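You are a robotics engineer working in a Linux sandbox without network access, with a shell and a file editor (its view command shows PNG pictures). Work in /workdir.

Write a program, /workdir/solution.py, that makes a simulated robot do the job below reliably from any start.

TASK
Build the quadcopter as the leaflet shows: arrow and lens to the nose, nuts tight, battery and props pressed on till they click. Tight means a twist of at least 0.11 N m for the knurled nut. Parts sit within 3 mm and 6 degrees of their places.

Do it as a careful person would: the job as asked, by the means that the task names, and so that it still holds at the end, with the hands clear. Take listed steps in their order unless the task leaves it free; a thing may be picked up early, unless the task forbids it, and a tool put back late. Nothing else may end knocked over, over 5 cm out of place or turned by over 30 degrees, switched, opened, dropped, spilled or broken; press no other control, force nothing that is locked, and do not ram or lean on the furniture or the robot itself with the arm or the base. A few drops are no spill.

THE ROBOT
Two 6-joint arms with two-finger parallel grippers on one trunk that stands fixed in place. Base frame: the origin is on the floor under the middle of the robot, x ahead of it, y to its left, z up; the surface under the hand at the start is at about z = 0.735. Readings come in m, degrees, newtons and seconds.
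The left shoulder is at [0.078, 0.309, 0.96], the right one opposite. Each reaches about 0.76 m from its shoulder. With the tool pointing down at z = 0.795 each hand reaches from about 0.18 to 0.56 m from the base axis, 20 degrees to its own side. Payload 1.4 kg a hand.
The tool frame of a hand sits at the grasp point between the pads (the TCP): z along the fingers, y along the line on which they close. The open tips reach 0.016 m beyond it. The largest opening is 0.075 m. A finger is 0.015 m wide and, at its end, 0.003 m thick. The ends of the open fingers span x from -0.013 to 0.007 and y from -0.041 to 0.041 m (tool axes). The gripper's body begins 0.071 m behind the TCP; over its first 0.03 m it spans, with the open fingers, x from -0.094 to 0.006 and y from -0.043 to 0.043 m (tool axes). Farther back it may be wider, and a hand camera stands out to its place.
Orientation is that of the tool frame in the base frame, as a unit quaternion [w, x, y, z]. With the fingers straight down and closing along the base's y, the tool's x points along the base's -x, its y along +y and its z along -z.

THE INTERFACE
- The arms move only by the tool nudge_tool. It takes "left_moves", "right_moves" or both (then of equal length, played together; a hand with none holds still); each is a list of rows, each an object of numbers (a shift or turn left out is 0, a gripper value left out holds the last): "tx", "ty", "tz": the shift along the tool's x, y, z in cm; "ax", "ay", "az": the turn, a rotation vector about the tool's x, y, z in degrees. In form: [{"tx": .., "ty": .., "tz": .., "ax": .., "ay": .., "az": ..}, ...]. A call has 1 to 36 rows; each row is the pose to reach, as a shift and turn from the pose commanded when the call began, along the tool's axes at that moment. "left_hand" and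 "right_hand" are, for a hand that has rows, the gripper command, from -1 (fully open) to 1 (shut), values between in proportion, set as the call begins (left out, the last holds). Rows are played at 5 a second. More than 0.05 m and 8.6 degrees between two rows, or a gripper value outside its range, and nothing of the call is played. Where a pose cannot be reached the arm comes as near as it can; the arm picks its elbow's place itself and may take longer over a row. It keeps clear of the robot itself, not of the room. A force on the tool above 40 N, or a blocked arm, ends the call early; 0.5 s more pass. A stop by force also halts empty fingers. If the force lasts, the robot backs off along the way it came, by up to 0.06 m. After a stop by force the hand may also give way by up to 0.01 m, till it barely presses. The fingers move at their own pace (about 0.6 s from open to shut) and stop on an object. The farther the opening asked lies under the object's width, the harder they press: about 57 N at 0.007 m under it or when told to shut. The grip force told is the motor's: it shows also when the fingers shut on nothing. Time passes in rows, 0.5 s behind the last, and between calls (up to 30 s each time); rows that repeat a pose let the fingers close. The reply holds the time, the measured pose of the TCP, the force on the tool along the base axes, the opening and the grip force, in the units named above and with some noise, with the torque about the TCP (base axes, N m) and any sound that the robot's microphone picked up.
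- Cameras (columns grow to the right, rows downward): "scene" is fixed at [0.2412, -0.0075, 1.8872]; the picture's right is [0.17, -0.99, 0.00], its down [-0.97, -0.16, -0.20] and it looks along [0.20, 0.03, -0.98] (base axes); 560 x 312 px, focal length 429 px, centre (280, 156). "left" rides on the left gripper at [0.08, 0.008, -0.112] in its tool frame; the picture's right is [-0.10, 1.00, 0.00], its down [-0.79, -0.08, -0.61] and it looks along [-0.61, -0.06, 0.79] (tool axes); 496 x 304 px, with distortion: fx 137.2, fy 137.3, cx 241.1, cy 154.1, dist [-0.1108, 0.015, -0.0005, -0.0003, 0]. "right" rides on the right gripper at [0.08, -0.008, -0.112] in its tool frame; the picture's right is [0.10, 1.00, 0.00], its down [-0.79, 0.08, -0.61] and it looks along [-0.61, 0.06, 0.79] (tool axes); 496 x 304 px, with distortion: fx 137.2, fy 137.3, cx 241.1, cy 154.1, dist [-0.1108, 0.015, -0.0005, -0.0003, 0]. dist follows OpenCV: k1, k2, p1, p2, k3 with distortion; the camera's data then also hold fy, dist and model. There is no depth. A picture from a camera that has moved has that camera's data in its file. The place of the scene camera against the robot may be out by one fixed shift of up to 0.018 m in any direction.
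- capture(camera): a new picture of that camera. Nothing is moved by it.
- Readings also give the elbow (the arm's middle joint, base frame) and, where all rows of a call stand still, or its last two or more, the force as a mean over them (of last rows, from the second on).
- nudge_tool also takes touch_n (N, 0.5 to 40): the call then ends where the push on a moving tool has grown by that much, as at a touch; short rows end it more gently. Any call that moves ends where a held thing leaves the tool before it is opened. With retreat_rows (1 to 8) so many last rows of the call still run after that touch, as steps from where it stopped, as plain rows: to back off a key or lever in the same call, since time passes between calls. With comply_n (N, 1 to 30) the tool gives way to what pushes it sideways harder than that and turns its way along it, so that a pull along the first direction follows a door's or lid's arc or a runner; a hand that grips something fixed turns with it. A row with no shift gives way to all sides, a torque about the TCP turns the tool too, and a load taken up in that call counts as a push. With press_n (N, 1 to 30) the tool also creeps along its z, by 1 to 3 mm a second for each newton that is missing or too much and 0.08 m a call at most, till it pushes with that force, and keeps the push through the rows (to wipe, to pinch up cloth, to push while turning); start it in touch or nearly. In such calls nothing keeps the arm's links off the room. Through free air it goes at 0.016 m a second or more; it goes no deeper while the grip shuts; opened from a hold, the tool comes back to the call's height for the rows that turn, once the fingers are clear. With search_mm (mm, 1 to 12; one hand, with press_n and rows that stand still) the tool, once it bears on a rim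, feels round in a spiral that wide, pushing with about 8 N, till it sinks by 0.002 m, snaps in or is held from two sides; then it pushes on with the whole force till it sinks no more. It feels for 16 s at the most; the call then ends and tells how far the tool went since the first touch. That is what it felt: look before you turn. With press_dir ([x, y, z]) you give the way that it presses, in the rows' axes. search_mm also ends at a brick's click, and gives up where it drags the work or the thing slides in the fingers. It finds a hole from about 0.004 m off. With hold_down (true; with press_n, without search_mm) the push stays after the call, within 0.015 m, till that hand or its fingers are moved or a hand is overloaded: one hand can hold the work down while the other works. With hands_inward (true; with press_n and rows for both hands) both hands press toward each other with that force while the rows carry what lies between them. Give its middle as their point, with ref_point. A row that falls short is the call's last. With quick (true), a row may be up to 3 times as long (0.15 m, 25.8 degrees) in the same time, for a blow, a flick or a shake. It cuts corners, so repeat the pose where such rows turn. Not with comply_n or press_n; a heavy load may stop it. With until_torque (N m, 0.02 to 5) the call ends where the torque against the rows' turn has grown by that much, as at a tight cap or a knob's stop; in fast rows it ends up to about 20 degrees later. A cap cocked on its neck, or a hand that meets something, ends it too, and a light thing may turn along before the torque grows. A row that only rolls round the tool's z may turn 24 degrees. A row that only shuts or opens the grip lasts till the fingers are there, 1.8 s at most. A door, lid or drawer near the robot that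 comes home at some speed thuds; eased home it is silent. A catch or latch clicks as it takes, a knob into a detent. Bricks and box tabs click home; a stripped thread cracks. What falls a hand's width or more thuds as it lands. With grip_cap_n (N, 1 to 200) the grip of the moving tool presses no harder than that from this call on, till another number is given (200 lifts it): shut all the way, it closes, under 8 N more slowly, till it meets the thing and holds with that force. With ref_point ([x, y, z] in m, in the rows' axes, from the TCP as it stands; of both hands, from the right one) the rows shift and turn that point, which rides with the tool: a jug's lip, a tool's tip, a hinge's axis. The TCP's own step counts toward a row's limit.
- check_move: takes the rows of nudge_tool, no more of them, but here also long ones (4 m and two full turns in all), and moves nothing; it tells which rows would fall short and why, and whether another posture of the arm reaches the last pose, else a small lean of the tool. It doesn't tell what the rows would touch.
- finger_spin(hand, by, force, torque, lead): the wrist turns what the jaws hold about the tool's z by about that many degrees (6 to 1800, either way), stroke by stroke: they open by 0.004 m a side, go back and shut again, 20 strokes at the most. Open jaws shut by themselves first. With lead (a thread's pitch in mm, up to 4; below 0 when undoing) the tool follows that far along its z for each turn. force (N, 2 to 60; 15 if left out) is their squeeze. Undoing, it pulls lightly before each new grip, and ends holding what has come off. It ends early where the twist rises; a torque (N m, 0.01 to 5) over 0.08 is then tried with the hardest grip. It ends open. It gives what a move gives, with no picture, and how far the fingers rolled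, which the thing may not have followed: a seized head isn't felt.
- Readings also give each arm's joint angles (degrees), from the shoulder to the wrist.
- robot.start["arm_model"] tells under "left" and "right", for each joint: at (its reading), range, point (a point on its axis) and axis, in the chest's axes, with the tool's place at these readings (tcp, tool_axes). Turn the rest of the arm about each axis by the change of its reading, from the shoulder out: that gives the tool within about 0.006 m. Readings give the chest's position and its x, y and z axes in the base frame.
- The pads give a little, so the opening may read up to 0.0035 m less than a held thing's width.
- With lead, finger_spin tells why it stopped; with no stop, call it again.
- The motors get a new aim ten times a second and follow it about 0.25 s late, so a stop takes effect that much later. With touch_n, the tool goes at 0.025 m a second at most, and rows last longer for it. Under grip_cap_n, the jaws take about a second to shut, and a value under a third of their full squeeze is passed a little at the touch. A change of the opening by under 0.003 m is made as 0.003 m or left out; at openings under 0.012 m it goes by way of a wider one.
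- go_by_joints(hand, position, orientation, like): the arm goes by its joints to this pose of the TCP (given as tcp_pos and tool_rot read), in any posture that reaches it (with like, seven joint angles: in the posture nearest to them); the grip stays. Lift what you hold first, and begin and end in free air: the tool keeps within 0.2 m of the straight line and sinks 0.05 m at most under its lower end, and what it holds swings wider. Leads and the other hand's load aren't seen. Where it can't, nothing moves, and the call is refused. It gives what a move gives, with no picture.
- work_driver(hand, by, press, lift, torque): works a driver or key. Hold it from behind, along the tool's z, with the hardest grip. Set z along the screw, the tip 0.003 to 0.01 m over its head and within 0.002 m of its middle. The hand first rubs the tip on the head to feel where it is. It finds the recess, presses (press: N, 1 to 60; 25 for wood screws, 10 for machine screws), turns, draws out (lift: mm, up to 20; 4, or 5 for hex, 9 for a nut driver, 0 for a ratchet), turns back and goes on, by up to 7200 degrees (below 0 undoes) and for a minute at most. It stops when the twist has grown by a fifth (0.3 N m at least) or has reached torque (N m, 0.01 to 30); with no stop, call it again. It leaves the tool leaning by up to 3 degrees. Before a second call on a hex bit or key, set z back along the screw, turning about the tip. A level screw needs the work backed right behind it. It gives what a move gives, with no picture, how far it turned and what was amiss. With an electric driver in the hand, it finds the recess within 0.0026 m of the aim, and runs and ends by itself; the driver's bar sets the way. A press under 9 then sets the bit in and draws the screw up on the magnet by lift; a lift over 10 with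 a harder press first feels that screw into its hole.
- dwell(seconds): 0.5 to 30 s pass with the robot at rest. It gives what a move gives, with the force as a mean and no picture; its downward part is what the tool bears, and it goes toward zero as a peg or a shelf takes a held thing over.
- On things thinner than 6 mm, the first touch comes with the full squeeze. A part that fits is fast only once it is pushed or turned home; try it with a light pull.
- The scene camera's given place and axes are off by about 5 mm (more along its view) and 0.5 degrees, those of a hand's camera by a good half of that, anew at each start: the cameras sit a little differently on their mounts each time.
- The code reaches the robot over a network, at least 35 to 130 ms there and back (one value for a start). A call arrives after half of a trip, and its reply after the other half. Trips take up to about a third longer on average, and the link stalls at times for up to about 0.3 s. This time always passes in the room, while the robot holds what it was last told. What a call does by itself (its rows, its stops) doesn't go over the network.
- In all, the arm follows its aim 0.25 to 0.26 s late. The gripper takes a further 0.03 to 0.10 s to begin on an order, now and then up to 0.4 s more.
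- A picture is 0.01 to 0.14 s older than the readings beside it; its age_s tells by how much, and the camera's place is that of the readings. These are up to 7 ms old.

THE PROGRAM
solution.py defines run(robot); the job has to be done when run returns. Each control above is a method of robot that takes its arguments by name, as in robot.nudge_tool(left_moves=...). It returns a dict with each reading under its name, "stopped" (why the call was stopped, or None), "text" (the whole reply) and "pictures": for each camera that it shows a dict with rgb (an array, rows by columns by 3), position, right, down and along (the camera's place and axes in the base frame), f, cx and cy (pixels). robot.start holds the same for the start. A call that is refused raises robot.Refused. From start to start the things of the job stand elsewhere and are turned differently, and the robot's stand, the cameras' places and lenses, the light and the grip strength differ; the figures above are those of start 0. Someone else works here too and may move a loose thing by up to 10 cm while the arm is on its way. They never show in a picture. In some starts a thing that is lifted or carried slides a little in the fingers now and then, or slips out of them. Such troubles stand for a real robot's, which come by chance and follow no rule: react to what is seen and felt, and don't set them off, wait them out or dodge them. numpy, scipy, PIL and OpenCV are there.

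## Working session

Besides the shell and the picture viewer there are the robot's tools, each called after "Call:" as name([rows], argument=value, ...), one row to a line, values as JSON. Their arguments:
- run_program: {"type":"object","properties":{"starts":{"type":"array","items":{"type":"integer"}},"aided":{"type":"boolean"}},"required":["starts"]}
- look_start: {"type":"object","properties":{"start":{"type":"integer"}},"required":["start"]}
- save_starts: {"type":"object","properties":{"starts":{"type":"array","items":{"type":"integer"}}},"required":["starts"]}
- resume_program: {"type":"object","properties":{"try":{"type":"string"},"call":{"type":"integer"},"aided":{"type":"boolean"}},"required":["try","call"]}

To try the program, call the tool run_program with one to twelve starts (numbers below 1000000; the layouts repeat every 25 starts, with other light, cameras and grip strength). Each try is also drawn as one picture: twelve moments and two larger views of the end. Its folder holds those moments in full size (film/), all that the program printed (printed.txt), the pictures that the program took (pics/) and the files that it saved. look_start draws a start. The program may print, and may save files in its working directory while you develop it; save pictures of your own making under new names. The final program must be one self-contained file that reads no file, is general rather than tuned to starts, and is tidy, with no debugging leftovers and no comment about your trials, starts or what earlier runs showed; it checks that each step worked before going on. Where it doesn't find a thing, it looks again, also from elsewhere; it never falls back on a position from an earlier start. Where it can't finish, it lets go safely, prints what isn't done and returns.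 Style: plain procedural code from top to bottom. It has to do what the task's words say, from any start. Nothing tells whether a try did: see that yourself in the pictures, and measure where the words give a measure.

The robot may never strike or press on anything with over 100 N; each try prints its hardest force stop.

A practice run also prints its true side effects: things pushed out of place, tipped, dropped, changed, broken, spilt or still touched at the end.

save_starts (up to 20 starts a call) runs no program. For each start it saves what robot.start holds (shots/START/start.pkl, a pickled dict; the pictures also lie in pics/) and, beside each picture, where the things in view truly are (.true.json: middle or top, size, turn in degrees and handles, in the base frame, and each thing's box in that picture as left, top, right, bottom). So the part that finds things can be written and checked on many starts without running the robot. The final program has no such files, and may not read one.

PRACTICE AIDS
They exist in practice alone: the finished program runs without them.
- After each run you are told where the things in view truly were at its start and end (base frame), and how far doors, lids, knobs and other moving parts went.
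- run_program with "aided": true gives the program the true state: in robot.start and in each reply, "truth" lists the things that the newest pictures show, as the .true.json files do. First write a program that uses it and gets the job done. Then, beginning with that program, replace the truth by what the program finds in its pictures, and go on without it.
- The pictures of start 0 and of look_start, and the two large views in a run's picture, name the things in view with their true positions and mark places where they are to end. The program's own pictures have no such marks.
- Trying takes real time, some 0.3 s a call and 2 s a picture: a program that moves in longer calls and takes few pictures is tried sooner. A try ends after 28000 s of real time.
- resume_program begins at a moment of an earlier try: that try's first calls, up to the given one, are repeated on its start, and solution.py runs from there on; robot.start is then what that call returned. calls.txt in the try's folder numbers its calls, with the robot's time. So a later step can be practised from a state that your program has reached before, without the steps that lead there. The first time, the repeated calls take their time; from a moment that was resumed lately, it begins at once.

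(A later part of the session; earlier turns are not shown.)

```bash
cd /workdir && ls runs/029_start173 | head -50; cat runs/029_start173/printed.txt | tail -40 | cut -c1-400; sed -n 477,500p runs/029_start173/out.txt | cut -c1-220;  sed -n 548,646p runs/029_start173/out.txt | cut -c1-200
```

```text
calls.txt
ck1000.pkl
ck104.pkl
ck1223.pkl
ck1292.pkl
ck1313.pkl
ck142.pkl
ck185.pkl
ck238.pkl
ck275.pkl
ck317.pkl
ck381.pkl
ck407.pkl
ck43.pkl
ck460.pkl
ck545.pkl
ck616.pkl
ck704.pkl
ck813.pkl
ck843.pkl
ck888.pkl
ck928.pkl
ck972.pkl
film
film.png
log.pkl
out.txt
pics
printed.txt
solution.py
[843] MARK green prop 1 t=2408 real=5661
[843] PLAN green prop 1 right False 2 8.3 14.4 30 46
[845] there? 93 0.95 0.33 ((0.33 90 (0.21 0.28)))
[848] down (-1.9 1.4 -6.3 0.97 -0.21 -0.33) (-0.04 0.80 2.4) (2.9 56 85 57 118 -58)
[849] down (-0.83 2.8 -5.4 1.6 0.20 -0.60) (-1.4 2.2 3.7) (3.0 55 86 56 119 -59)
[850] down (-3.3 -0.93 -0.62 0.32 0.56 0.04) (-0.04 0.50 2.5) (3.0 56 85 56 117 -58)
[855] lifted (112 0.97 11.8) 13.3 (2.3 1.9)
[860] there? 113 0.70 0.75 ((0.75 0.20 (0.20 180)))
[860] PLAN green prop 1 left (95 95) 1 6.0 14.4 55 55
[864] there? 101 0.63 0.74 ((0.75 0.07 (0.12 180)))
[867] down (-0.14 1.9 -1.9 0.46 0.26 0.09) (-0.53 1.8 0.79) (55 58 76 50 141 89)
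[868] down (0.68 -1.1 -0.30 0.30 0.15 -0.02) (-1.2 1.1 0.99) (55 58 77 50 141 89)
[872] lifted (64 0.72 3.7) 13.6 (0.61 1.3)
[874] over (8.2 0.00 0.00) (851 0.69 8.9) (2.1 -0.89 27 -0.26 -0.05 -0.84) (25 67 52 10.1 95 3.8)
[876]  seen (15.8 0.32 1.9) (928 0.64 7.7) (0.00 0.00)
[878]   tuned 2 (0.43 0.25 0.00) (2.5 -1.6 10.3 -0.90 -0.52 -0.07)
[879]   dipped (-0.68 0.09 -3.7 -0.33 0.66 -0.15) (-0.92 0.89 0.39)
[880]    down (0.27 0.67 2.4 -0.08 -0.06 -0.07) (0.09 -0.70 1.3)
[881]   pressed 16 16 (1.2 2.1 1.7 0.11 0.11 -0.07) (-0.43 -0.60 2.9) 13.6
[882] TEXT heard: snap
[882] TEXT stopped in row 7 (left hand): the arm was blocked; the commanded pose is now the measured one
[882] cut short: stopped in row 7 (left hand): the arm was blocked; the commanded pose is now the measured one
[883]   pressed 24 20 (-1.2 1.7 0.38 0.02 -0.10 0.09) (-0.19 -0.30 -0.30) 13.6
[888] MARK orange prop 2 t=2521 real=5855
[993]   dipped (0.31 -0.24 -6.3 -0.74 0.25 -0.11) (-0.11 -0.50 1.3)
[994]   pressed 16 16 (1.1 -0.69 0.77 -0.55 0.01 -0.21) (-0.53 -0.81 3.4) 14.0
[995] TEXT heard: snap
[995]   pressed 24 24 (0.67 0.19 -0.46 -0.61 0.09 -0.11) (-0.32 -0.80 2.8) 14.0
[1000] MARK check t=2798 real=6367
[1006] SQUARE green prop 1 -5.1 frame -1.9 room -10.0
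[1012] SQUARE green prop 2 -5.0 frame -1.7 room 21
[1015] down (0.93 -1.4 -0.75 -0.08 0.15 -0.20) (-0.80 0.19 -0.11) (18.6 47 80 44 86 -26)
[1018]   square green prop 2 -5.0 5.0 frame -2.2 force 0.50 (-97 -96 44)
[1021]   square green prop 2 -4.5 4.5 frame -2.2 force 0.50 (-97 -96 44)
[1024]   square green prop 2 -4.4 4.4 frame -2.2 force 1.2 (-97 -96 44)
[1027]   square green prop 2 -4.2 4.2 frame -2.2 force 1.9 (-97 -96 44)
[1030]   square green prop 2 -4.3 4.3 frame -2.3 force 2.6 (-97 -96 44)
[1033]   square green prop 2 -4.0 4.0 frame -2.4 force 3.3 (-98 -96 44)
[1036]   square green prop 2 -3.7 3.7 frame -2.4 force 4.0 (-98 -96 44)
[1039]   square green prop 2 -3.3 3.3 frame -2.4 force 4.7 (-99 -95 44)
[1042]   square green prop 2 -3.3 3.3 frame -2.5 force 5.4 (-99 -95 44)
[1045]   square green prop 2 -2.9 2.9 frame -2.6 force 6.1 (-99 -95 44)
[1048]   square green prop 2 -2.4 2.4 frame -2.6 force 6.8 (-100 -94 44)
[1051]   square green prop 2 -2.1 2.1 frame -2.7 force 7.5 (-100 -94 44)
[1054]   square green prop 2 -1.8 1.8 frame -2.7 force 8.2 (-101 -94 44)
[1060] SQUARE green prop 2 -2.1 frame -2.6 room 24
[1063] down (0.26 -0.03 -0.89 -0.09 0.06 -0.17) (-0.30 0.70 -0.40) (19.0 47 81 44 87 -23)
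[1066]   square green prop 2 -2.0 2.1 frame -2.5 force 0.50 (-100 -94 45)
[1069]   square green prop 2 -1.8 2.0 frame -2.5 force 1.2 (-100 -94 45)
[1072]   square green prop 2 -1.5 1.7 frame -2.5 force 1.9 (-100 -94 45)
[1075]   square green prop 2 -1.6 1.9 frame -2.5 force 2.6 (-100 -94 45)
[1078]   square green prop 2 -1.4 1.6 frame -2.5 force 3.3 (-100 -94 45)
[1081]   square green prop 2 -1.3 1.6 frame -2.5 force 4.0 (-100 -94 45)
[1084]   square green prop 2 -1.1 1.3 frame -2.5 force 4.7 (-101 -94 45)
[1087]   square green prop 2 -0.79 0.98 frame -2.5 force 5.4 (-101 -94 45)
[1090]   square green prop 2 -0.64 0.78 frame -2.5 force 6.1 (-101 -94 45)
[1093]   square green prop 2 -0.57 0.61 frame -2.6 force 6.8 (-101 -93 45)
[1099] SQUARE green prop 2 -0.29 frame -2.4 room 24
[1103] SQUARE orange prop 1 -6.2 frame -2.4 room 20.0
[1106] down (-1.6 -0.02 -0.50 -0.10 -0.09 0.18) (0.81 -0.19 -0.59) (38 53 71 31 93 8.2)
[1109]   square orange prop 1 -6.0 6.2 frame -2.5 force 0.50 (-99 93 45)
[1112]   square orange prop 1 -5.7 6.0 frame -2.5 force 1.2 (-99 93 45)
[1115]   square orange prop 1 -5.6 6.0 frame -2.5 force 1.9 (-99 93 45)
[1118]   square orange prop 1 -5.4 5.7 frame -2.5 force 2.6 (-99 94 46)
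[1121]   square orange prop 1 -5.3 5.3 frame -2.6 force 3.3 (-99 94 46)
[1124]   square orange prop 1 -5.2 5.2 frame -2.6 force 4.0 (-98 94 46)
[1127]   square orange prop 1 -5.1 5.1 frame -2.7 force 4.7 (-98 94 46)
[1130]   square orange prop 1 -5.0 5.0 frame -2.7 force 5.4 (-98 95 46)
[1133]   square orange prop 1 -4.8 4.8 frame -2.8 force 6.1 (-97 95 46)
[1136]   square orange prop 1 -4.5 4.5 frame -2.8 force 6.8 (-97 95 46)
[1139]   square orange prop 1 -4.3 4.3 frame -2.9 force 6.8 (-96 96 46)
[1142]   square orange prop 1 -3.9 3.9 frame -2.9 force 7.5 (-96 96 46)
[1145]   square orange prop 1 -3.7 3.7 frame -3.0 force 8.2 (-96 96 46)
[1151] SQUARE orange prop 1 -3.8 frame -2.7 room 19.9
[1154] down (-0.02 -1.6 -2.6 -0.12 0.06 -0.11) (0.79 0.31 0.21) (38 54 69 33 93 9.7)
[1155] down (0.51 -0.28 1.8 -0.00 -0.09 -0.11) (0.80 1.3 -1.3) (38 54 70 32 93 9.6)
[1164] SQUARE orange prop 1 -3.7 frame -2.4 room 19.9
[1168] SQUARE orange prop 2 -4.4 frame -2.5 room 19.9
[1171] down (-1.3 0.49 -1.3 -0.11 0.15 0.05) (0.10 0.00 0.30) (11.7 60 67 9.6 87 0.23)
[1174]   square orange prop 2 -4.8 4.8 frame -2.6 force 0.50 (85 -98 45)
[1177]   square orange prop 2 -4.9 4.9 frame -2.7 force 1.2 (85 -99 44)
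[1180]   square orange prop 2 -5.1 5.1 frame -2.7 force 1.9 (85 -99 44)
[1183]   square orange prop 2 -5.2 5.2 frame -2.8 force 2.6 (84 -99 44)
[1186]   square orange prop 2 -5.5 5.5 frame -2.8 force 3.3 (84 -99 44)
[1189]   square orange prop 2 -5.4 5.4 frame -2.9 force 4.0 (84 -99 44)
[1192]   square orange prop 2 -5.3 5.3 frame -2.9 force 4.7 (84 -99 44)
[1195]   square orange prop 2 -5.0 5.0 frame -2.9 force 4.7 (83 -100 44)
[1198]   square orange prop 2 -4.9 4.9 frame -2.9 force 5.4 (83 -100 44)
[1201]   square orange prop 2 -4.7 4.7 frame -3.0 force 6.1 (82 -100 44)
[1204]   square orange prop 2 -4.2 4.2 frame -3.0 force 6.8 (82 -100 44)
[1207]   square orange prop 2 -4.0 4.0 frame -3.0 force 6.8 (81 -101 44)
[1210]   square orange prop 2 -3.7 3.7 frame -2.9 force 7.5 (81 -101 43)
[1213]   square orange prop 2 -3.3 3.3 frame -2.9 force 7.5 (81 -101 43)
[1216]   square orange prop 2 -2.8 2.8 frame -2.9 force 8.2 (80 -102 43)
[1222] SQUARE orange prop 2 -1.5 frame -2.7 room 20.0
[1223] MARK check t=3125 real=7287
[1229] SQUARE green prop 1 -5.1 frame -2.8 room -9.1
[1235] SQUARE green prop 2 -0.32 frame -2.6 room 24
[1239] SQUARE orange prop 1 -3.6 frame -2.6 room 19.9
[1242] down (0.07 -0.57 -1.4 -0.10 -0.08 -0.03) (1.1 0.81 -0.39) (38 54 69 33 93 9.8)
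[1245]   square orange prop 1 -3.6 3.6 frame -2.7 force 0.50 (-98 95 46)
[1248]   square orange prop 1 -3.3 3.6 frame -2.7 force 1.2 (-98 95 46)
[1251]   square orange prop 1 -3.2 3.4 frame -2.7 force 1.9 (-98 95 46)
[1254]   square orange prop 1 -3.1 3.2 frame -2.7 force 2.6 (-98 95 46)
[1257]   square orange prop 1 -3.1 3.1 frame -2.7 force 3.3 (-97 95 46)
[1260]   square orange prop 1 -2.8 2.8 frame -2.8 force 4.0 (-97 96 46)
[1263]   square orange prop 1 -2.7 2.7 frame -2.8 force 4.7 (-97 96 46)
[1266]   square orange prop 1 -2.5 2.5 frame -2.8 force 5.4 (-96 96 46)
[1269]   square orange prop 1 -2.4 2.4 frame -2.9 force 6.1 (-96 96 46)
[1272]   square orange prop 1 -2.2 2.2 frame -3.0 force 6.1 (-96 97 46)
[1275]   square orange prop 1 -1.9 1.9 frame -3.1 force 6.8 (-95 97 46)
[1278]   square orange prop 1 -1.7 1.7 frame -3.1 force 7.5 (-95 97 46)
[1281]   square orange prop 1 -1.6 1.6 frame -3.1 force 8.2 (-95 98 46)
[1287] SQUARE orange prop 1 -1.6 frame -2.8 room 19.9
[1291] SQUARE orange prop 2 -1.2 frame -2.8 room 1.1
[1292] MARK check t=3237 real=7553
[1298] SQUARE green prop 1 -5.2 frame -2.9 room -8.9
[1304] SQUARE green prop 2 -0.30 frame -2.7 room 24
[1308] SQUARE orange prop 1 -1.5 frame -2.7 room 19.9
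[1312] SQUARE orange prop 2 -1.3 frame -2.7 room 1.0
[1313] MARK end t=3287 real=7587
[1315] Not done: green prop 1.
[1315] real 7591 s cpu 289 s
```

```bash
cd /workdir && cat src/m_skill.py src/l_plan.py
```

```text
# ---------------------------------------------------------------- taking and setting down

def above(hand, T, height):
    return risen(hand, readings_for(hand, T), height)


def descend(hand, T, start, end):
    """Goes over to the upright line through the tool pose T and down it, between two heights above T."""
    heights_passed = np.linspace(start, end, 2 + int(abs(start - end) / 0.006))
    first = 3 if tool_pose(hand)[2, 3] - T[2, 3] < start - 0.002 else 1
    return follow(hand, [above(hand, T, h) for h in np.r_[[start] * first, heights_passed[1:]]])


def turn_wrist(hand, step):
    """Turns some joints by small angles, each with a run-up from its higher side, and leaves the others at rest."""
    q, raising = ARMS[hand]['q'], np.where(joint_slopes(hand, ARMS[hand]['q'])[2] < 0, -1, 1)
    run_up = np.where(step != 0, step + 1.5 * raising, 0)
    return follow(hand, [q + run_up] * 2 + list(np.linspace(q + run_up, q + step, 4)[1:]))


def turn_shoulder(hand, rise, firmness=0.0):
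    """Raises or lowers the hand by the shoulder alone, with that many degrees to spare against friction."""
    q = ARMS[hand]['q']
    step = np.eye(6)[1] * (rise / joint_slopes(hand, q)[2, 1] - np.sign(rise) * firmness)
    return follow(hand, list(np.linspace(q, q + step, 3 + int(abs(step[1]) / 0.3))[1:]))


def joint_steps(hand, now, goal):
    """The turns of shoulder and wrist that bring a pose riding with the tool to the goal's place and heading.

    Also gives how many mm each of these turns makes up for.
    """
    J, rows, joints, step = slopes_at(hand, now[:3, 3]), [0, 1, 2, 5], [1, 3, 4, 5], np.zeros(6)
    step[joints] = np.linalg.solve(J[np.ix_(rows, joints)], twist_between(now, goal)[rows])
    return step, abs(step) * np.r_[0, 0, 0, np.linalg.norm(J[:2, 3:5], axis=0) / MM, 0.7]


def widest_gap(maps, T, width):
    """By how much more than a part's width the jaws can open at a tool pose."""
    shut = min(headroom(maps, T, width + 5 * MM, 1), 0)
    return next((mm for mm in (16, 12, 9, 7) if width + mm * MM <= OPEN
                 and headroom(maps, T, width + mm * MM, 2) > shut - 0.001), 5) * MM


def is_there(name, view):
    """Whether a close view shows the part as it is believed to lie; if it clearly lies otherwise, that is noted.

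    Glare can hide much of a part, so less is asked of the view each time that the part had to be found again.
    """
    thing = THINGS[name]
    kind, T = thing['kind'], thing['T']
    share = view['fits'].get(name, (0, 0, 0))[1]
    if share > 0.55 and (T[2, 3] > 0.022 or np.hypot(*T[:2, 3]) < 0.065) and lean(T) < 20:
        return True
    found = poses_at(name, carry(T, ANCHOR[kind][None])[0] * [1, 1, 0], [view], 0.012, heights([name]))
    mine = likeness(name, T, [view])[1]
    dbg('there?', view['fits'].get(name, (0,))[0], share, mine, [(s, lean(F), gap_between(F, T)) for s, F in found[:1]])
    if found and found[0][0] > max(mine + 0.06, 0.35):
        spread, least = WORLD['spread'].copy(), np.clip(0.6, share - 0.1, max(share + 0.1, 0.3))
        note_lying(name, found[0][1])
        if take_in(view['hand'], view, [name], least)[1] >= least:
            return False
        thing['T'], WORLD['spread'] = T, spread
    thing['known'] = max(min(share, (share + mine) / 1.45), mine - 0.4) > 0.5 - 0.1 * thing.get('doubted', 0)
    thing['doubted'] = 0 if thing['known'] else thing.get('doubted', 0) + 1
    return thing['known']


def is_held(name):
    """Whether the jaws are still as wide as the part; if not, it is lost."""
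    thing = THINGS[name]
    if thing['hand'] and ARMS[thing['hand']]['opening'] < min(thing['width'] - 0.0045, 0.01):
        dbg(name, 'is not between the fingers')
        hand_over(name, None)
        thing['known'] = False
    return bool(thing['hand'])


def reach_down(hand, aim, height, to_ground=False):
    """Lowers open jaws from a height to a tool pose; tells whether nothing has held them up."""
    descend(hand, aim, height, -0.002 * to_ground)
    for _ in range(3):
        miss = twist_between(tool_pose(hand), aim)
        dbg('down', miss * TW, felt_force(hand), ARMS[hand]['q'])
        if np.hypot(*miss[:2]) < 0.003 and -0.0017 < miss[2] < 0.002:
            break
        descend(hand, shifted(aim, miss[:3] * 0.5), 0.008, -0.002 * to_ground)
    return tool_pose(hand)[2, 3] < aim[2, 3] + 0.0047


def grip(hand, width):
    """Shuts the jaws gently and then hard; tells whether they have come down to that width."""
    set_jaws(hand, 0, grip_cap_n=10)
    play(hand, [ARMS[hand]['command']] * 2, grip_cap_n=200, **{hand + '_hand': 1})
    if ARMS[hand]['opening'] > width + 0.0015:
        set_jaws(hand, 0)
    return ARMS[hand]['opening'] < width + 0.0015


def open_and_rise(hand, opening, rise):
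    """Opens the jaws and goes straight up.

    Fingers that wedge between other things would lift them, so they are opened anew, less far, and drawn back first.
    """
    set_jaws(hand, opening)
    room = ARMS[hand]['opening']
    if room < opening - 0.0015:
        set_jaws(hand, 0)
        set_jaws(hand, max(room - 0.0015, ARMS[hand]['opening'] + 0.003))
        dbg('the fingers are hemmed in', room / MM, opening / MM, ARMS[hand]['opening'] / MM)
        tool = tool_pose(hand)
        follow(hand, [readings_for(hand, shifted(tool, -back * tool[:3, 2] * [1, 1, 0])) for back in (0.004, 0.008, 0.011)])
        dbg('drawn back', ARMS[hand]['opening'] / MM, twist_between(tool, tool_pose(hand)) * TW)
    follow(hand, rising(hand, ARMS[hand]['q'], rise, 8))


def take(name, move):
    """Takes a part with the planned grasp, the thin clamp plate deeper where there is room; tells whether it is held so."""
    hand, grasp, skew, width = move['hand'], move['grasp'], move['skew'], skew_width(move['width'], move['skew'])
    thing, maps = THINGS[name], terrain([name])
    aim = skewed(thing['T'] @ grasp, skew)
    gap = widest_gap(maps, aim, width)
    if not travel(hand, above(hand, aim, 0.06), **{hand + '_hand': grip_value(width + gap)}):
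        return False
    view = look(hand)
    if not is_there(name, view):
        return False
    descend(hand, skewed(thing['T'] @ grasp, skew), 0.055, 0.02)
    thing['wary'] = look(hand)['fits'][name][1] < 0.55 * view['fits'][name][1] and not thing.get('wary')
    if thing['wary']:
        return False
    aim = skewed(thing['T'] @ grasp, skew)
    room = headroom(maps, aim, width, 1)
    deeper = np.clip(room, 0, 0.0025) * (thing['kind'] == 'clamp')
    if not (reach_down(hand, shifted(aim, -deeper * UP), 0.016, room < 0.0016) and grip(hand, width)):
        dbg('the fingers have met something beside', name)
        open_and_rise(hand, width + gap, 0.04)
        thing.setdefault('failed', []).append((grasp, move['width']))
        return False
    came_round = ARMS[hand]['opening'] < move['width'] + 0.0015
    thing['T'] = aim @ inverse(grasp) if came_round else thing['T']
    loosen(thing['slot'], spreads(0, (0, 0, skew / 4)))
    hand_over(name, hand)
    thing.update({'width': move['width'] if came_round else ARMS[hand]['opening'] + 0.001, 'just taken': True})
    middle = carry(thing['T'] @ grasp, PAD[None])[0]
    loosen_about(name, PAD, spreads((.3, 3, .3), (1.5, .7, 1.5)))
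    A = np.zeros((1, UNKNOWNS))
    A[0, thing['slot']:thing['slot'] + 6] = lever(thing['T'][:3, 3], middle)[1]
    learn(A, -middle[1:2], [0.0002])
    follow(hand, rising(hand, ARMS[hand]['q'], 0.035))
    if not is_held(name):
        thing.setdefault('failed', []).append((grasp, move['width']))
        return False
    share = look(hand)['fits'][name][1]
    dbg('lifted', WORLD['views'][-1]['fits'][name], ARMS[hand]['opening'] / MM, gap_between(inverse(thing['T']), grasp))
    return share > 0.5 and np.less(gap_between(inverse(thing['T']), grasp), 5).all()


def let_go(name, hand, rise=0.05):
    thing, gap = THINGS[name], widest_gap(terrain(), tool_pose(hand), THINGS[name]['width'])
    hand_over(name, None)
    loosen(thing['slot'], spreads(1, 1.5))
    open_and_rise(hand, thing['width'] + gap, rise)


def set_down(name, T):
    """Sets a held part down at a free place and notes how it has come to lie."""
    thing = THINGS[name]
    hand, aim = thing['hand'], T @ inverse(thing['T'])
    if travel(hand, above(hand, aim, 0.025)) and is_held(name):
        descend(hand, aim, 0.022, -0.002)
        let_go(name, hand, 0.06)
        note_lying(name, rested(thing['kind'], thing['T'], heights([name])))
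        loosen(thing['slot'], spreads((1.5, 1.5, 0), (0, 0, 3)))
        is_there(name, look(hand))


# ---------------------------------------------------------------- fitting a held part

# Where to try, in turn: along the camera's view, which is the least sure way, and across it.
TRIES = np.array([(0, 0), (-1.1, 0), (1.1, 0), (0, 0), (-.6, 1), (-.6, -1), (-2.3, 0), (2.3, 0), (.8, 1), (.8, -1)]) * MM
# Half the length and width of what first bears on the studs or the cradle (mm).
FEET = {**dict.fromkeys(KIT, (0, 0)), 'clamp': (STUD, STUD), 'deck': (STUD, STUD), 'driver': (POST, POST),
        'autopilot': (POST, POST), 'camera': (10, 10), 'battery': (14, 16)}


def pushing(slopes, force=-UP):
    """By how much the joints' commands must lead for a point with these slopes to push with a force, or 1 N down."""
    return np.degrees(force @ slopes[:3]) / STIFFNESS


def goal_of(name, mm=0.0):
    """The pose in which a part is to end, or so far above it."""
    return shifted(seat_now(THINGS[name]['kind'], THINGS[name]['seat']), mm * MM * UP)


def height_over(name, goal):
    return place_of(name)[2, 3] - goal[2, 3]


def aim_at(name, top):
    """From just above, sets the wrist so that the shoulder alone will lower a held part through the pose top.

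    Tells whether that could be done by small turns.
    """
    hand, lag = THINGS[name]['hand'], np.zeros(6)
    for i in range(8):
        step, worth = joint_steps(hand, place_of(name), top)
        if abs(step[3:]).max() > 7:
            break
        if height_over(name, top) < 0.0025:
            turn_shoulder(hand, 0.005 - height_over(name, top), 0.15 * i)
        elif worth.max() < 0.4 + 0.05 * i:
            break
        else:
            wanted, moving = ARMS[hand]['q'] + step, worth > 0.3
            turn_wrist(hand, (step + lag) * moving)
            lag += 0.4 * (wanted - ARMS[hand]['q']) * moving
    dbg('  tuned', i, worth[3:], twist_between(top, place_of(name)) * TW)
    return joint_steps(hand, place_of(name), top)[1].max() < 2.5


def is_in_line(name):
    """Whether a part is on the way that leads down into its seat."""
    miss = twist_between(goal_of(name), place_of(name))
    return miss[2] < (SEATS[THINGS[name]['kind']][2] + 2) * MM and np.hypot(*miss[:2]) < 0.01


def slide_down(name, patience):
    """Lowers a part that has entered toward its seat, shaking it so many times at a place where it sticks."""
    hand, stuck = THINGS[name]['hand'], 0
    while stuck <= patience and is_held(name):
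        goal = goal_of(name)
        height = height_over(name, goal)
        if height < (0.0018 if stuck else 0.001) or not is_in_line(name):
            return
        shake = spun((1, 0, 0), 90 * stuck)[:3, 3] * (stuck > 0)
        aim = goal @ pose(shake, turn(2, 1.5 * (-1) ** stuck * (stuck > 0))) @ inverse(THINGS[name]['T'])
        descend(hand, aim, height - 0.002, max(height - 0.012, -0.003) - 0.001 * stuck)
        dbg('   down', twist_between(goal, place_of(name)) * TW, felt_force(hand))
        stuck = 0 if height_over(name, goal) < height - 0.002 else stuck + 1


def note_blocked(name, top):
    """A held part that cannot be lowered lies with its lowest corner on what it should enter."""
    T, (x, y) = place_of(name), FEET[THINGS[name]['kind']]
    corner = min(carry(T, np.array([(*p, 0) for p in oblong(-x, x, -y, y)]) * MM), key=lambda p: p[2])
    if abs(top[2, 3] - corner[2]) < 0.004:
        learn((lever(T[:3, 3], corner) @ thing_slopes(name))[2:3], [top[2, 3] - corner[2]], [0.0007])


def loosen_motor_arm(prop, degrees):
    """The motor arm that bears a prop's seat may have swung about its holes, and the prop too if it is on."""
    motor_arm = carrier_of(THINGS[prop]['kind'], THINGS[prop]['seat'])
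    pivot = carry(THINGS[motor_arm]['T'], np.array([[-HOLE_PITCH / 4 * MM, 0, 0]]))[0]
    loosen_together([motor_arm] + [prop] * THINGS[prop]['placed'], pivot, spreads((.15, .15, 0), (0, 0, degrees)))


def hover_over(name, depth):
    """Brings a held part to just above where it enters its seat, with a look on the way; tells whether it is still held."""
    thing = THINGS[name]
    hand = thing['hand']
    if 'prop' in thing['kind']:
        jostle(0.3, 0.5)
        loosen_motor_arm(name, 1)
    if travel(hand, above(hand, goal_of(name, depth) @ inverse(thing['T']), 0.025)) and is_held(name):
        look(hand)
        dbg('over', WORLD['views'][-1]['fits'][name], WORLD['views'][-1]['fits']['board'], twist_between(goal_of(name, depth), place_of(name)) * TW, ARMS[hand]['q'])
        descend(hand, goal_of(name, depth) @ inverse(thing['T']), 0.022, 0.006)
        return is_held(name)
    return False


def has_entered(name, top):
    """Whether a held part has sunk below the pose top, and not beside what it should enter."""
    miss = place_of(name)[:3, 3] - top[:3, 3]
    return miss[2] < -0.003 and np.hypot(*miss[:2]) < 0.0065


def rubbing_ways(name):
    """The level steps of a held part for a degree of the first joint, and for one of the wrist that lifts it."""
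    J = slopes_at(THINGS[name]['hand'], place_of(name)[:3, 3])
    return J[:3, 0] * [1, 1, 0], J[:3, 3] * [1, 1, 0] * np.sign(J[2, 3])


def rub(name, top, middle):
    """Rubs a part that bears on a shaft from side to side of a middle, while the wrist swings it on, till it sinks."""
    hand = THINGS[name]['hand']
    arm, J, (across, onward) = ARMS[hand], slopes_at(hand, top[:3, 3]), rubbing_ways(name)
    lead, degree = SLACK + 2 * pushing(J), np.linalg.norm(across)
    command, drag = arm['q'] + lead, 0.4
    centre = arm['q'][0] - (place_of(name)[:3, 3] - middle) @ across / degree ** 2
    for i in range(22):
        side, ahead = (-1) ** i, (place_of(name) - top)[:3, 3] @ unit(onward)
        if height_over(name, top) < -0.003 or ahead > 0.004 or not is_held(name):
            break
        command[0] = centre + side * (0.0042 / degree + drag)
        command[1] = arm['q'][1] + lead[1] + friction_band(hand, arm['q'])[1]
        command[3] += 0.22 * np.sign(J[2, 3])
        play(hand, [(arm['command'] + command) / 2] + [command.copy()] * 2)
        reached = side * (place_of(name)[:3, 3] - middle) @ across / degree
        drag = np.clip(drag + 0.6 * (0.0042 - reached) / degree, 0.15, 1.3)
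        dbg('    rub', reached / MM * side, (place_of(name) - top)[:3, 3] @ unit(onward) / MM, height_over(name, top) / MM, drag, felt_force(hand))
    play(hand, [arm['q'] + SLACK] * 2)


def insert(name):
    """Brings a held part over its seat and into it, trying round about if need be; tells whether it has entered."""
< truncated lines 311-364 >
... 28, (13, low, 14), cost) for a in range(0, 180, 15)
       for z, low, cost in ((16, -8.5, 2.5), (19.5, -8, 4))],
    'clamp': [(spun((36, 0, 1.5), a), 13.4, (30, -1.5, 2), .5) for a in range(45, 360, 90)]
    + [(spun((x, 0, 1.5), a), 46, (30, -1.5, 2), 0) for x in (-8, 0, 8) for a in (0, 90)],
    'driver': circuit_holds(44),
    'camera': [(placed((0, 0, 15.5)), 20, (12, -7, 7), 0), (placed((-5.5, 0, 15.5), 90), 31, (9, -7, 7), .5)],
    'autopilot': circuit_holds(41),
    'deck': [(placed((x, 0, 27.5)), 44, (30, -9, 9), abs(x) / 100) for x in (-6, 0, 6)]
    + [(placed((0, y, 34), 90), 27.8, (9, -4.3, 9), 2) for y in (-17.9, 17.9)]
    + [(placed((x, y, 27.5), 90), 19, (7, -9, 9), 6) for x in (-29, 29) for y in (-34, 34)],
    'nut': [(placed((0, 0, z), a), 16.5, (7.6, low, 11 - z), cost) for a in range(0, 180, 15)
            for z, low, cost in ((7.5, -6, 0), (9, -3, 1), (4.5, -3.5, 1))]
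    + [(pose((0, 0, 6 * MM), turn(0, 90)), 12, (7, -7, 7), 1)],
    'battery': [(placed((x, 0, 20)), 32, (30, -8, 7), (x / 25) ** 2) for x in (-27, -18, -9, 0, 9, 18, 27)],
    'green prop': PROP_HOLDS, 'orange prop': PROP_HOLDS}
# Where each kind belongs, by what steps it may be turned there, and how high above that it is still free (mm).
SEATS = {
    'arm': ([spun((STUD * 2 ** .5, 0, 3), a) for a in (45, -45, 135, -135)], 360, STUD_TOP - 3),
    'clamp': ([placed((0, 0, 8))], 90, STUD_TOP - 8),
    'driver': ([placed((0, 0, 11))], 90, POST_TOP - 11),
    'camera': ([placed((-59, 0, 3))], 360, 6.3),
    'autopilot': ([placed((0, 0, 19))], 360, POST_TOP - 19),
    'deck': ([placed((0, 0, 11))], 360, STUD_TOP - 11),
    'nut': ([spun((STUD, STUD, 40), a) for a in (0, -90, 90, 180)], 15, STUD_TOP - 40),
    'battery': ([placed((0, 0, 40))], 180, 9),
    'green prop': ([spun((MOTOR * 2 ** .5, 0, 27.2), a) for a in (45, -135)], 15, SHAFT_TOP - 27.2),
    'orange prop': ([spun((MOTOR * 2 ** .5, 0, 27.2), a) for a in (-45, 135)], 15, SHAFT_TOP - 27.2)}
CARRIERS = {**dict.fromkeys(KIT, 'frame'), 'battery': 'deck', 'green prop': 'arm', 'orange prop': 'arm'}
CLIPPED = ('battery', 'green prop', 'orange prop')
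TIP_CORNERS = np.array([[-4.5, 0, 16], [5.8, 0, 16]]) * MM
GRASPS = {}


def site_distances():
    """For each cell of the table: how many mm it lies from where the frame and the motor arms come to be."""
    free = np.ones(MAP_SIZE, np.uint8)
    for kind, T in [('frame', np.eye(4))] + [('arm', seat) for seat in SEATS['arm'][0]]:
        free[top_heights(SHAPES[kind], T)[0]] = 0
    return cv2.distanceTransform(free, cv2.DIST_L2, 5)


FROM_SITE = site_distances()


def grasps_for(kind):
    """Tool poses in the part's frame at which the fingers meet it only with their pads; their widths and costs."""
    if kind not in GRASPS:
        found = []
        R = np.concatenate([turn(1, np.r_[-180:180:5, -62.5, 62.5]) @ turn(2, roll) @ DOWN for roll in (0, 180)])
        for middle, width, limits, cost in HOLDS[kind]:
            (sideways, low, high), ahead, p = np.array(limits) * MM, R[:, :, 2], -R @ PAD
            tips, way = carry(pose(p, R), TIP_CORNERS), np.sign(ahead[:, :1].round(2))
            p[:, 0] -= way[:, 0] * ((tips[..., 0] * way).max(1) - sideways).clip(0)
            p[:, 2] += np.where(ahead[:, 2] < 0.2, (low - tips[..., 2].min(1)).clip(0), (high - tips[..., 2].max(1)).clip(None, 0))
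            G = middle @ pose(p, R)
            x, y, z = np.moveaxis(carry(inverse(G), SKIN[kind]) / MM, -1, 0)
            back, front, thick = (np.interp(z, FINGER_LEVELS, v) for v in FINGER_SIZES)
            beside = abs(y) - width / 2
            met = (x > back - 1) & (x < front + 1) & (z < 17) & ((beside > 0.9) & (beside < 6 + thick) | (z < -58))
            found += [(T, width * MM, cost) for T in G[~met.any(1)]]
        GRASPS[kind] = [np.array(column) for column in zip(*found)]
    return GRASPS[kind]


def carrier_of(kind, seat):
    """The fitted part that bears a seat."""
    return min((name for name, thing in THINGS.items() if thing['placed'] and thing['kind'] == CARRIERS[kind]),
               key=lambda name: np.linalg.norm((THINGS[name]['seat'] - seat)[:2, 3]), default='frame')


def seat_now(kind, seat):
    """Where a seat of the leaflet is at present, since the frame has play in its jig."""
    carrier = THINGS[carrier_of(kind, seat)]
    return carrier['T'] @ inverse(carrier['seat']) @ seat


def free_seats(kind):
    """The poses in which one more part of a kind may end, and their costs: far ones first, props along their arms."""
    seats, step, _ = SEATS[kind]
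    taken = [thing['seat'][:3, 3] for thing in THINGS.values() if thing['kind'] == kind and thing['placed']]
    options = [(seat, a) for seat in seats if not any(np.allclose(seat[:3, 3], p) for p in taken)
               for a in range(0, 360, step)]
    near = np.array([seat[0, 3] < max(other[0, 3] for other, _ in options) - 0.02 for seat, _ in options])
    costs = 0.3 * abs(np.sin(np.radians([a for _, a in options]))) * ('prop' in kind) + near * (0.4 if kind == 'nut' else 15)
    return [seat @ placed((0, 0, 0), a) for seat, a in options], costs


def overhangs(name, seats):
    """Whether a part at each of the seats would hang over, or nearly, another one that is yet to be picked up."""
    loose = heights([other for other, thing in THINGS.items() if thing['placed'] or other == name]) > WORLD['bare']
    return height_at(widened(loose.astype(np.uint8), 20), carry(seats, SKIN[THINGS[name]['kind']][::5])).any(1)


def free_ground(maps):
    """Points of the board with nothing near them."""
    ground = np.mgrid[-0.19:0.15:0.02, -0.4:0.41:0.02, 0:1].reshape(3, -1).T
    return ground[height_at(maps[16], ground) == 0]


def free_spots(name, maps):
    """Level places on the board to set a part down; the poses in which it is let go, and which place each leads to."""
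    kind, rng = THINGS[name]['kind'], np.random.default_rng(0)
    edge = cv2.dilate(((heights([name]) < 0) | (FROM_SITE < 24)).astype(np.uint8), np.ones((9, 9)))
    ground, upright = free_ground(maps), lean(place_of(name)) < 40
    rests, releases, leads_to = [], [], []
    for lying in LYING[kind][:1 if upright else 3]:
        poses = pose(ground[rng.integers(len(ground), size=4000)], turn(2, rng.uniform(0, 360, 4000))) @ lying
        points = carry(poses, SKIN[kind][::7])
        poses = poses[((height_at(maps[8], points) <= 0) & (height_at(edge, points) == 0)).all(1)]
        from_robot = abs(carry(inverse(WORLD['stand']), poses[:, :3, 3]) - [0.3, 0, 0])
        poses = poses[np.argsort(from_robot[:, 0] + 0.7 * from_robot[:, 1] + rng.uniform(0, 0.25, len(poses)))]
        poses = poses[:400 if upright else 130]
        for tip in (0,) if upright else (0, -14, 14, -26, 26):
            tipped = poses @ pose(R=turn(0, tip))
            lowest = carry(tipped[:1], SKIN[kind])[..., 2].min(initial=1)
            releases += [(T, abs(tip) / 40) for T in shifted(tipped, -lowest * UP)]
            leads_to += range(len(rests), len(rests) + len(poses))
        rests += list(poses)
    return releases, leads_to, rests


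def reach_costs(hand, tools, rise, care=0.3, push=0.0):
    """For tool poses: what it costs to work there and that much higher; endless where the arm cannot.

    A stretched elbow is unsteady and a slanted hand is weak, which counts as the work needs care or a push.
    """
    costs, slant = np.full(tools.shape[:-2], np.inf), 180 - lean(tools)
    camera = tools @ np.r_[0.082, 0, -0.114, 1]
    some = (slant < 63.5) & ((camera[..., 2] > 0.019) | (camera[..., 0] < -0.29)) & wrist_over_table(tools)
    q = readings_for(hand, tools[some])
    room, stretch = spare(q), np.clip((85 - q[:, 2]) / 50, 0, 1)
    room[room > 3] = np.minimum(room[room > 3], spare(readings_for(hand, shifted(tools[some][room > 3], rise * UP))))
    cost = (slant[some] / 60) ** 2 * (0.6 + push) + 3 / np.maximum(room, 3) + care * stretch ** 2
    costs[some] = np.where(room > 3, cost, np.inf)
    return costs


def room_costs(maps, tools, widths, putting):
    """What it costs that the open hand comes close to other things, or would be held up some mm short by them."""
    costs = np.full(len(tools), np.inf)
    tight = 3 if putting else 1.2
    levels = [(1, 4, 3.5, 4), (1, 5, tight, 1.2), (2, 6, tight, .5), (2, 8, .6, .2), (4, 10, .6, 0)]
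    for mm, gap, short, cost in [(1, 4, 9, 12), (1, 4, 6, 8)] * putting + levels:
        costs[headroom(maps, tools, widths + (min(gap, 5) if putting else gap) * MM, mm) > -short * MM] = cost
    return costs


def skewed(tools, degrees):
    """Tool poses turned about the upright line through their pads."""
    pads = carry(tools, PAD[None])[..., 0, :]
    return pose(pads, turn(2, degrees)) @ pose(-pads) @ tools


def skew_width(width, degrees):
    """The opening that a part needs when it lies askew between the fingers."""
    a = np.radians(abs(degrees))
    return np.minimum(width / np.cos(a) + 0.03 * np.tan(a), OPEN - 0.005)


def are_alike(T, poses, distance, degrees):
    """Which of the poses lie within a distance and a turn of T."""
    steps = inverse(T) @ poses
    return (np.linalg.norm(steps[..., :3, 3], axis=-1) < distance) & (steps.trace(0, -2, -1) > 2 + 2 * np.cos(np.radians(degrees)))


def may_slip_off(T):
    """Whether a prop lies on its side with its hub toward the board's near edge, so that a finger should fence it in."""
    return T[0, 3] < -0.153 and T[0, 2] > 0.35 and lean(T) > 40


def plan(name, aside=False, skew=0):
    """The first move of the cheapest way to get a part to a seat, setting it down between if need be or if told to.

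    With a skew the jaws meet the part turned by so many degrees, and may bring it round as they shut.
    """
    kind, holder = THINGS[name]['kind'], THINGS[name]['hand']
    maps, (ideals, seat_costs) = terrain([name]), free_seats(kind)
    seats = np.array([seat_now(kind, seat) for seat in ideals])
    seat_costs = seat_costs + 3 * overhangs(name, seats)
    G, widths, own_costs = grasps_for(kind)
    for failed, width in THINGS[name].get('failed', []):
        own_costs = own_costs + 1.5 * are_alike(failed, G, 0.012, 18) + 0.4 * (widths == width)
    if holder:
        G, widths = np.r_[G, [inverse(THINGS[name]['T'])]], np.r_[widths, THINGS[name]['width']]
        own_costs = np.r_[own_costs, 0]
    places, extras, leads_to = np.r_[[place_of(name)], seats], np.r_[np.inf, seat_costs], list(range(len(seats) + 1))
    rise, care, push = (SEATS[kind][2] + 8) * MM, 2.5 if 'prop' in kind else 1.5, 3.0 * (kind in CLIPPED)
    costs = np.array([np.r_[reach_costs(hand, places[:1, None] @ G, 0.02),
                            reach_costs(hand, seats[:, None] @ G, rise, care, push)] for hand in SIDE])
    costs[:, 1:] += 4 * (abs(G[:, 1, 1]) < 0.6) * ('prop' in kind)
    for missed in THINGS[name].get('missed', []):
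        costs[:, 1:] += 1.0 * are_alike(missed, seats[:, None] @ G, 0.03, 35)
    for p, T in enumerate(places):
        some = np.nonzero(np.isfinite(costs[:, p]).any(0))[0]
        costs[:, p, some] += room_costs(maps, T @ G[some], widths[some], p > 0) + own_costs[some] * (1 if p else 0.3)
    if 'prop' in kind and may_slip_off(places[0]):
        costs[:, 0] += 3 * (abs((places[0] @ G)[:, 0, 1]) < 0.35)
    if skew:
        picks = skewed(places[0] @ G, skew)
        room = room_costs(terrain(), picks, skew_width(widths, skew), False)
        costs[:, 0] = [reach_costs(hand, picks, 0.02) + room + own_costs for hand in SIDE]
    if holder:
        costs[:, 0] = np.inf
        costs[list(SIDE).index(holder), 0, -1] = 0
    ends, checked, best = costs, len(places), None
    for steps in (1, 2, 3):
        if steps == 2:
            releases, rest_numbers, rests = free_spots(name, maps)
            if not rests:
                break
            leads_to += [len(places) + len(releases) + i for i in rest_numbers + list(range(len(rests)))]
            places = np.r_[places, [T for T, _ in releases], rests]
            extras = np.r_[extras, [cost for _, cost in releases], np.full(len(rests), np.inf)]
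        useful = np.nonzero(np.isfinite(ends).any((0, 1)) | (steps == 3) & (np.arange(len(G)) % 2 == 0))[0]
        if not len(useful):
            continue
        costs, seen = np.zeros((2, len(places), len(useful)), np.float32), set()
        costs[:, :checked] = ends[..., useful]
        for some in np.array_split(np.arange(checked, len(places)), 100):
            costs[:, some] = [reach_costs(hand, places[some, None] @ G[useful], 0.02) + 0.3 * own_costs[useful]
                              for hand in SIDE]
        for _ in range(150):
            moves, worth = cheapest_moves(costs, extras, 3 * (lean(places) > 40), np.array(leads_to), checked, steps, aside)
            visits = {(p, g) for _, g, *pair in moves for p in pair if p >= checked} - seen
            if not visits:
                break
            for p, _ in visits:
                some = np.nonzero(np.isfinite(costs[:, p]).any(0))[0]
                costs[:, p, some] += room_costs(maps, places[p] @ G[useful[some]], widths[useful[some]], False)
                seen |= {(p, g) for g in some}
        if moves and not visits and (best is None or worth < best['cost']):
            h, g, _, p = moves[0]
            best = {'cost': worth, 'hand': list(SIDE)[h], 'grasp': G[useful[g]], 'width': widths[useful[g]],
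                    'to': places[p], 'seat': ideals[p - 1] if p < checked else None, 'steps': len(moves),
                    'skew': skew}
        if best and best['cost'] < steps + 1.9:
            break
    return best


def cheapest_moves(costs, extras, risks, leads_to, seat_count, steps, aside):
    """At most so many moves (hand, grasp, from, to) that lead from place 0 to a seat, and their whole cost.

    The extras are the costs of putting a part at each place, the risks those of going from there straight to a seat.
    """
    is_seat, tables = np.arange(len(extras)) < seat_count, []
    still = np.where(is_seat, 0, np.inf)
    for step in range(steps):
        last = step == steps - 1
        onward = np.where(is_seat & (aside and last), np.inf, extras + still[leads_to]).astype(np.float32)
        seating, resting = (part.min(1, initial=np.inf) for part in np.split(costs + onward[:, None], [seat_count], 1))
        tables.append((onward, seating, resting))
        if not last:
            least = [(costs + putting[:, None]).min((0, 2)) for putting in (seating, resting)]
            still = np.where(is_seat, 0, 1 + np.minimum(least[0] + risks, least[1]))
    moves, p, worth = [], 0, None
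    for onward, seating, resting in tables[::-1]:
        whole = 1 + costs[:, p] + np.minimum(seating + risks[p], resting)
        worth = worth or whole.min()
        if np.isfinite(worth) and not 0 < p < seat_count:
            h, g = np.unravel_index(whole.argmin(), whole.shape)
            moves.append((h, g, p, (costs[h, :, g] + onward + risks[p] * is_seat).argmin()))
            p = leads_to[moves[-1][3]]
    return moves, worth
```

```bash
cd /workdir && for r in 171 192 220 179 182; do echo == $r; grep SQUARE runs/029_start$r/out.txt | cut -c1-100 | tail -12; done
```

```text
== 171
[1220] SQUARE orange prop 2 2.5 frame -2.7 room 1.4
[1250] SQUARE orange prop 2 2.0 frame -1.1 room 1.4
[1265] SQUARE orange prop 2 2.1 frame 0.75 room 1.4
[1270] SQUARE green prop 1 -1.5 frame 0.77 room 25
[1276] SQUARE green prop 2 0.91 frame 0.75 room -31
[1282] SQUARE orange prop 1 -0.88 frame 0.83 room 19.7
[1286] SQUARE orange prop 2 2.3 frame 0.88 room 1.4
[1314] SQUARE orange prop 2 1.7 frame 1.6 room 15.2
[1319] SQUARE green prop 1 -1.5 frame 1.7 room 25
[1325] SQUARE green prop 2 1.3 frame 1.6 room -31
[1331] SQUARE orange prop 1 -1.1 frame 1.7 room 19.7
[1335] SQUARE orange prop 2 2.1 frame 1.7 room 4.9
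== 192
[1083] SQUARE green prop 1 -1.8 frame -2.5 room 26
[1126] SQUARE green prop 1 -0.43 frame -2.5 room 26
[1132] SQUARE green prop 2 -1.00 frame -2.6 room 17.1
[1138] SQUARE orange prop 1 -3.3 frame -2.5 room 18.9
[1192] SQUARE orange prop 1 0.93 frame -2.8 room 18.9
[1198] SQUARE orange prop 2 -4.4 frame -2.7 room 17.4
[1244] SQUARE orange prop 2 -1.8 frame -2.7 room 27
[1291] SQUARE orange prop 2 -0.02 frame -2.6 room 27
[1298] SQUARE green prop 1 -0.01 frame -2.7 room 19.5
[1304] SQUARE green prop 2 -0.64 frame -2.7 room 19.9
[1310] SQUARE orange prop 1 1.5 frame -2.6 room 3.5
[1316] SQUARE orange prop 2 0.15 frame -2.5 room 27
== 220
[1205] SQUARE green prop 2 -3.7 frame -2.5 room 2.6
[1209] SQUARE orange prop 1 -3.1 frame -2.3 room 28
[1259] SQUARE orange prop 1 -0.59 frame -2.8 room 25
[1265] SQUARE orange prop 2 -4.3 frame -2.8 room 1.7
[1307] SQUARE orange prop 2 -0.63 frame -2.7 room 3.1
[1312] SQUARE green prop 1 -1.7 frame -2.6 room 25
[1318] SQUARE green prop 2 -3.8 frame -2.7 room 4.0
[1372] SQUARE green prop 2 -1.3 frame -2.7 room 21
[1376] SQUARE orange prop 1 -0.28 frame -2.7 room 25
[1382] SQUARE orange prop 2 -1.3 frame -2.7 room 1.6
[1387] SQUARE green prop 1 -1.7 frame -2.6 room 24
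[1393] SQUARE green prop 2 -1.4 frame -2.7 room 2.5
== 179
[1182] SQUARE green prop 1 0.18 frame -2.0 room 2.6
[1188] SQUARE green prop 2 -0.02 frame -1.9 room 25
[1194] SQUARE orange prop 1 3.9 frame -1.9 room 21
[1258] SQUARE orange prop 1 1.5 frame 2.4 room 21
[1264] SQUARE orange prop 2 -1.8 frame 2.2 room 4.9
[1336] SQUARE orange prop 2 -1.3 frame -2.8 room 1.9
[1343] SQUARE green prop 1 -0.21 frame -2.7 room 16.1
[1349] SQUARE green prop 2 -0.41 frame -2.6 room 25
[1355] SQUARE orange prop 1 0.86 frame -2.5 room 21
[1361] SQUARE orange prop 2 -1.0 frame -2.7 room 1.9
== 182
[973] SQUARE green prop 2 -3.7 frame -2.4 room 4.3
[1018] SQUARE green prop 2 -2.7 frame -2.6 room 3.5
[1063] SQUARE green prop 2 -1.1 frame -2.5 room 4.9
[1067] SQUARE orange prop 1 -1.8 frame -2.5 room 20
[1112] SQUARE orange prop 1 -0.43 frame -2.5 room 20
[1118] SQUARE orange prop 2 -4.3 frame -2.5 room 28
[1164] SQUARE orange prop 2 -2.4 frame -2.7 room 26
[1210] SQUARE orange prop 2 -0.61 frame -2.7 room 26
[1217] SQUARE green prop 1 -0.73 frame -2.6 room 25
[1221] SQUARE green prop 2 -0.75 frame -2.6 room 5.6
[1225] SQUARE orange prop 1 0.30 frame -2.6 room 20
[1231] SQUARE orange prop 2 -0.49 frame -2.7 room 23
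```

```bash
cd /workdir && grep -h -B0 -E "pressed (38|44)" runs/02[6-9]_*/out.txt | cut -c1-110 | head -70; cat final.py; cat exp/full.py | head -70
```

```text
[887]   pressed 38 22 (-0.23 -0.51 -1.0 0.47 -0.46 0.23) (1.4 0.81 4.2) 13.9
--
[1008]   pressed 38 28 (-1.2 -1.4 -0.10 -0.41 0.06 -0.05) (0.34 -0.09 2.6) 13.9
--
[659]   pressed 38 24 (-0.79 -1.5 -0.50 -0.10 0.11 0.07) (1.3 0.28 1.5) 14.1
--
[802]   pressed 38 22 (-1.7 1.1 -0.68 0.58 -0.25 -0.13) (0.18 -0.50 0.90) 13.7
--
[875]   pressed 38 27 (-0.73 0.86 0.84 -0.06 0.14 0.22) (0.85 -0.21 2.6) 14.1
--
[696]   pressed 38 27 (-0.83 1.1 -0.16 0.29 -0.10 -0.03) (-1.7 0.32 1.6) 13.9
--
[899]   pressed 38 21 (-3.4 3.0 -0.02 -0.71 -0.56 -0.01) (3.5 -1.8 0.86) 14.1
--
[901]   pressed 44 21 (-12.7 6.0 -0.63 -0.24 0.88 -0.34) (3.6 -1.2 2.4) 14.1
--
[606]   pressed 38 26 (-1.2 0.63 0.50 0.38 -0.82 -0.25) (0.28 -0.61 0.01) 14.0
--
[743]   pressed 38 23 (-4.9 -0.41 2.0 0.29 0.09 0.05) (-0.85 1.2 1.5) 13.9
--
[745]   pressed 44 23 (-9.9 4.7 0.52 0.87 0.81 0.50) (0.98 -1.1 3.5) 13.9
--
[778]   pressed 38 24 (-0.94 -0.96 -1.3 -0.13 -0.07 0.02) (-0.41 -0.11 0.79) 13.9
--
[780]   pressed 44 24 (-3.5 -5.1 -2.7 -0.62 0.61 -0.34) (0.52 0.61 4.7) 13.9
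--
[838]   pressed 38 35 (0.10 0.04 0.72 -0.11 0.01 -0.06) (0.47 0.11 2.1) 13.9
--
[785]   pressed 38 22 (-3.6 0.25 2.6 0.57 0.01 -0.14) (1.2 1.1 0.02) 32
--
[787]   pressed 44 22 (-4.0 0.92 2.9 1.8 0.27 0.13) (1.7 1.1 -1.2) 32
--
[1143]   pressed 38 22 (-4.4 -0.99 0.22 0.43 -0.20 -0.34) (0.95 0.32 2.2) 13.6
--
[1145]   pressed 44 22 (-15.2 -5.0 -1.5 0.15 0.65 0.02) (3.3 1.4 3.1) 13.6
--
[866]   pressed 38 22 (-3.3 1.2 2.4 0.59 0.16 -0.01) (1.8 1.3 -0.17) 31
--
[868]   pressed 44 22 (-5.6 0.08 0.50 0.86 -0.15 0.55) (2.4 3.2 4.5) 32
# builds the finished program: src without the development lines
import glob,re,sys,ast
src=''.join(open(f).read() for f in sorted(glob.glob('/workdir/src/*.py')))
drop=set()
for n in ast.walk(ast.parse(src)):
    if isinstance(n,ast.Expr) and isinstance(n.value,ast.Call) and getattr(n.value.func,'id','') in('dbg','report','mark'): drop|=set(range(n.lineno-1,n.end_lineno))
out=[];dedent=False
for i,line in enumerate(src.splitlines(True)):
    if i in drop: continue
    if line.strip()=='if not resumed(robot):': dedent=True;continue
    if dedent:
        if line.startswith('        '): line=line[4:]
        else: dedent=False
    out.append(line)
s=''.join(out).replace("STEPS[sum(thing['placed'] for thing in THINGS.values()) - 1:]","STEPS")
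compile(s,'final','exec');open(sys.argv[1] if len(sys.argv)>1 else '/workdir/final_solution.py','w').write(s)
def report(name,arc,turned):
    r=WORLD['reading'];hand=arc['hand']
    print('stroke',THINGS[name]['turned'],turned,arc_miss(name,arc)/MM,felt_force(hand),ARMS[hand]['opening']/MM,r[hand+'_grip_force'],(ARMS[hand]['command']-ARMS[hand]['q'])[5])
```

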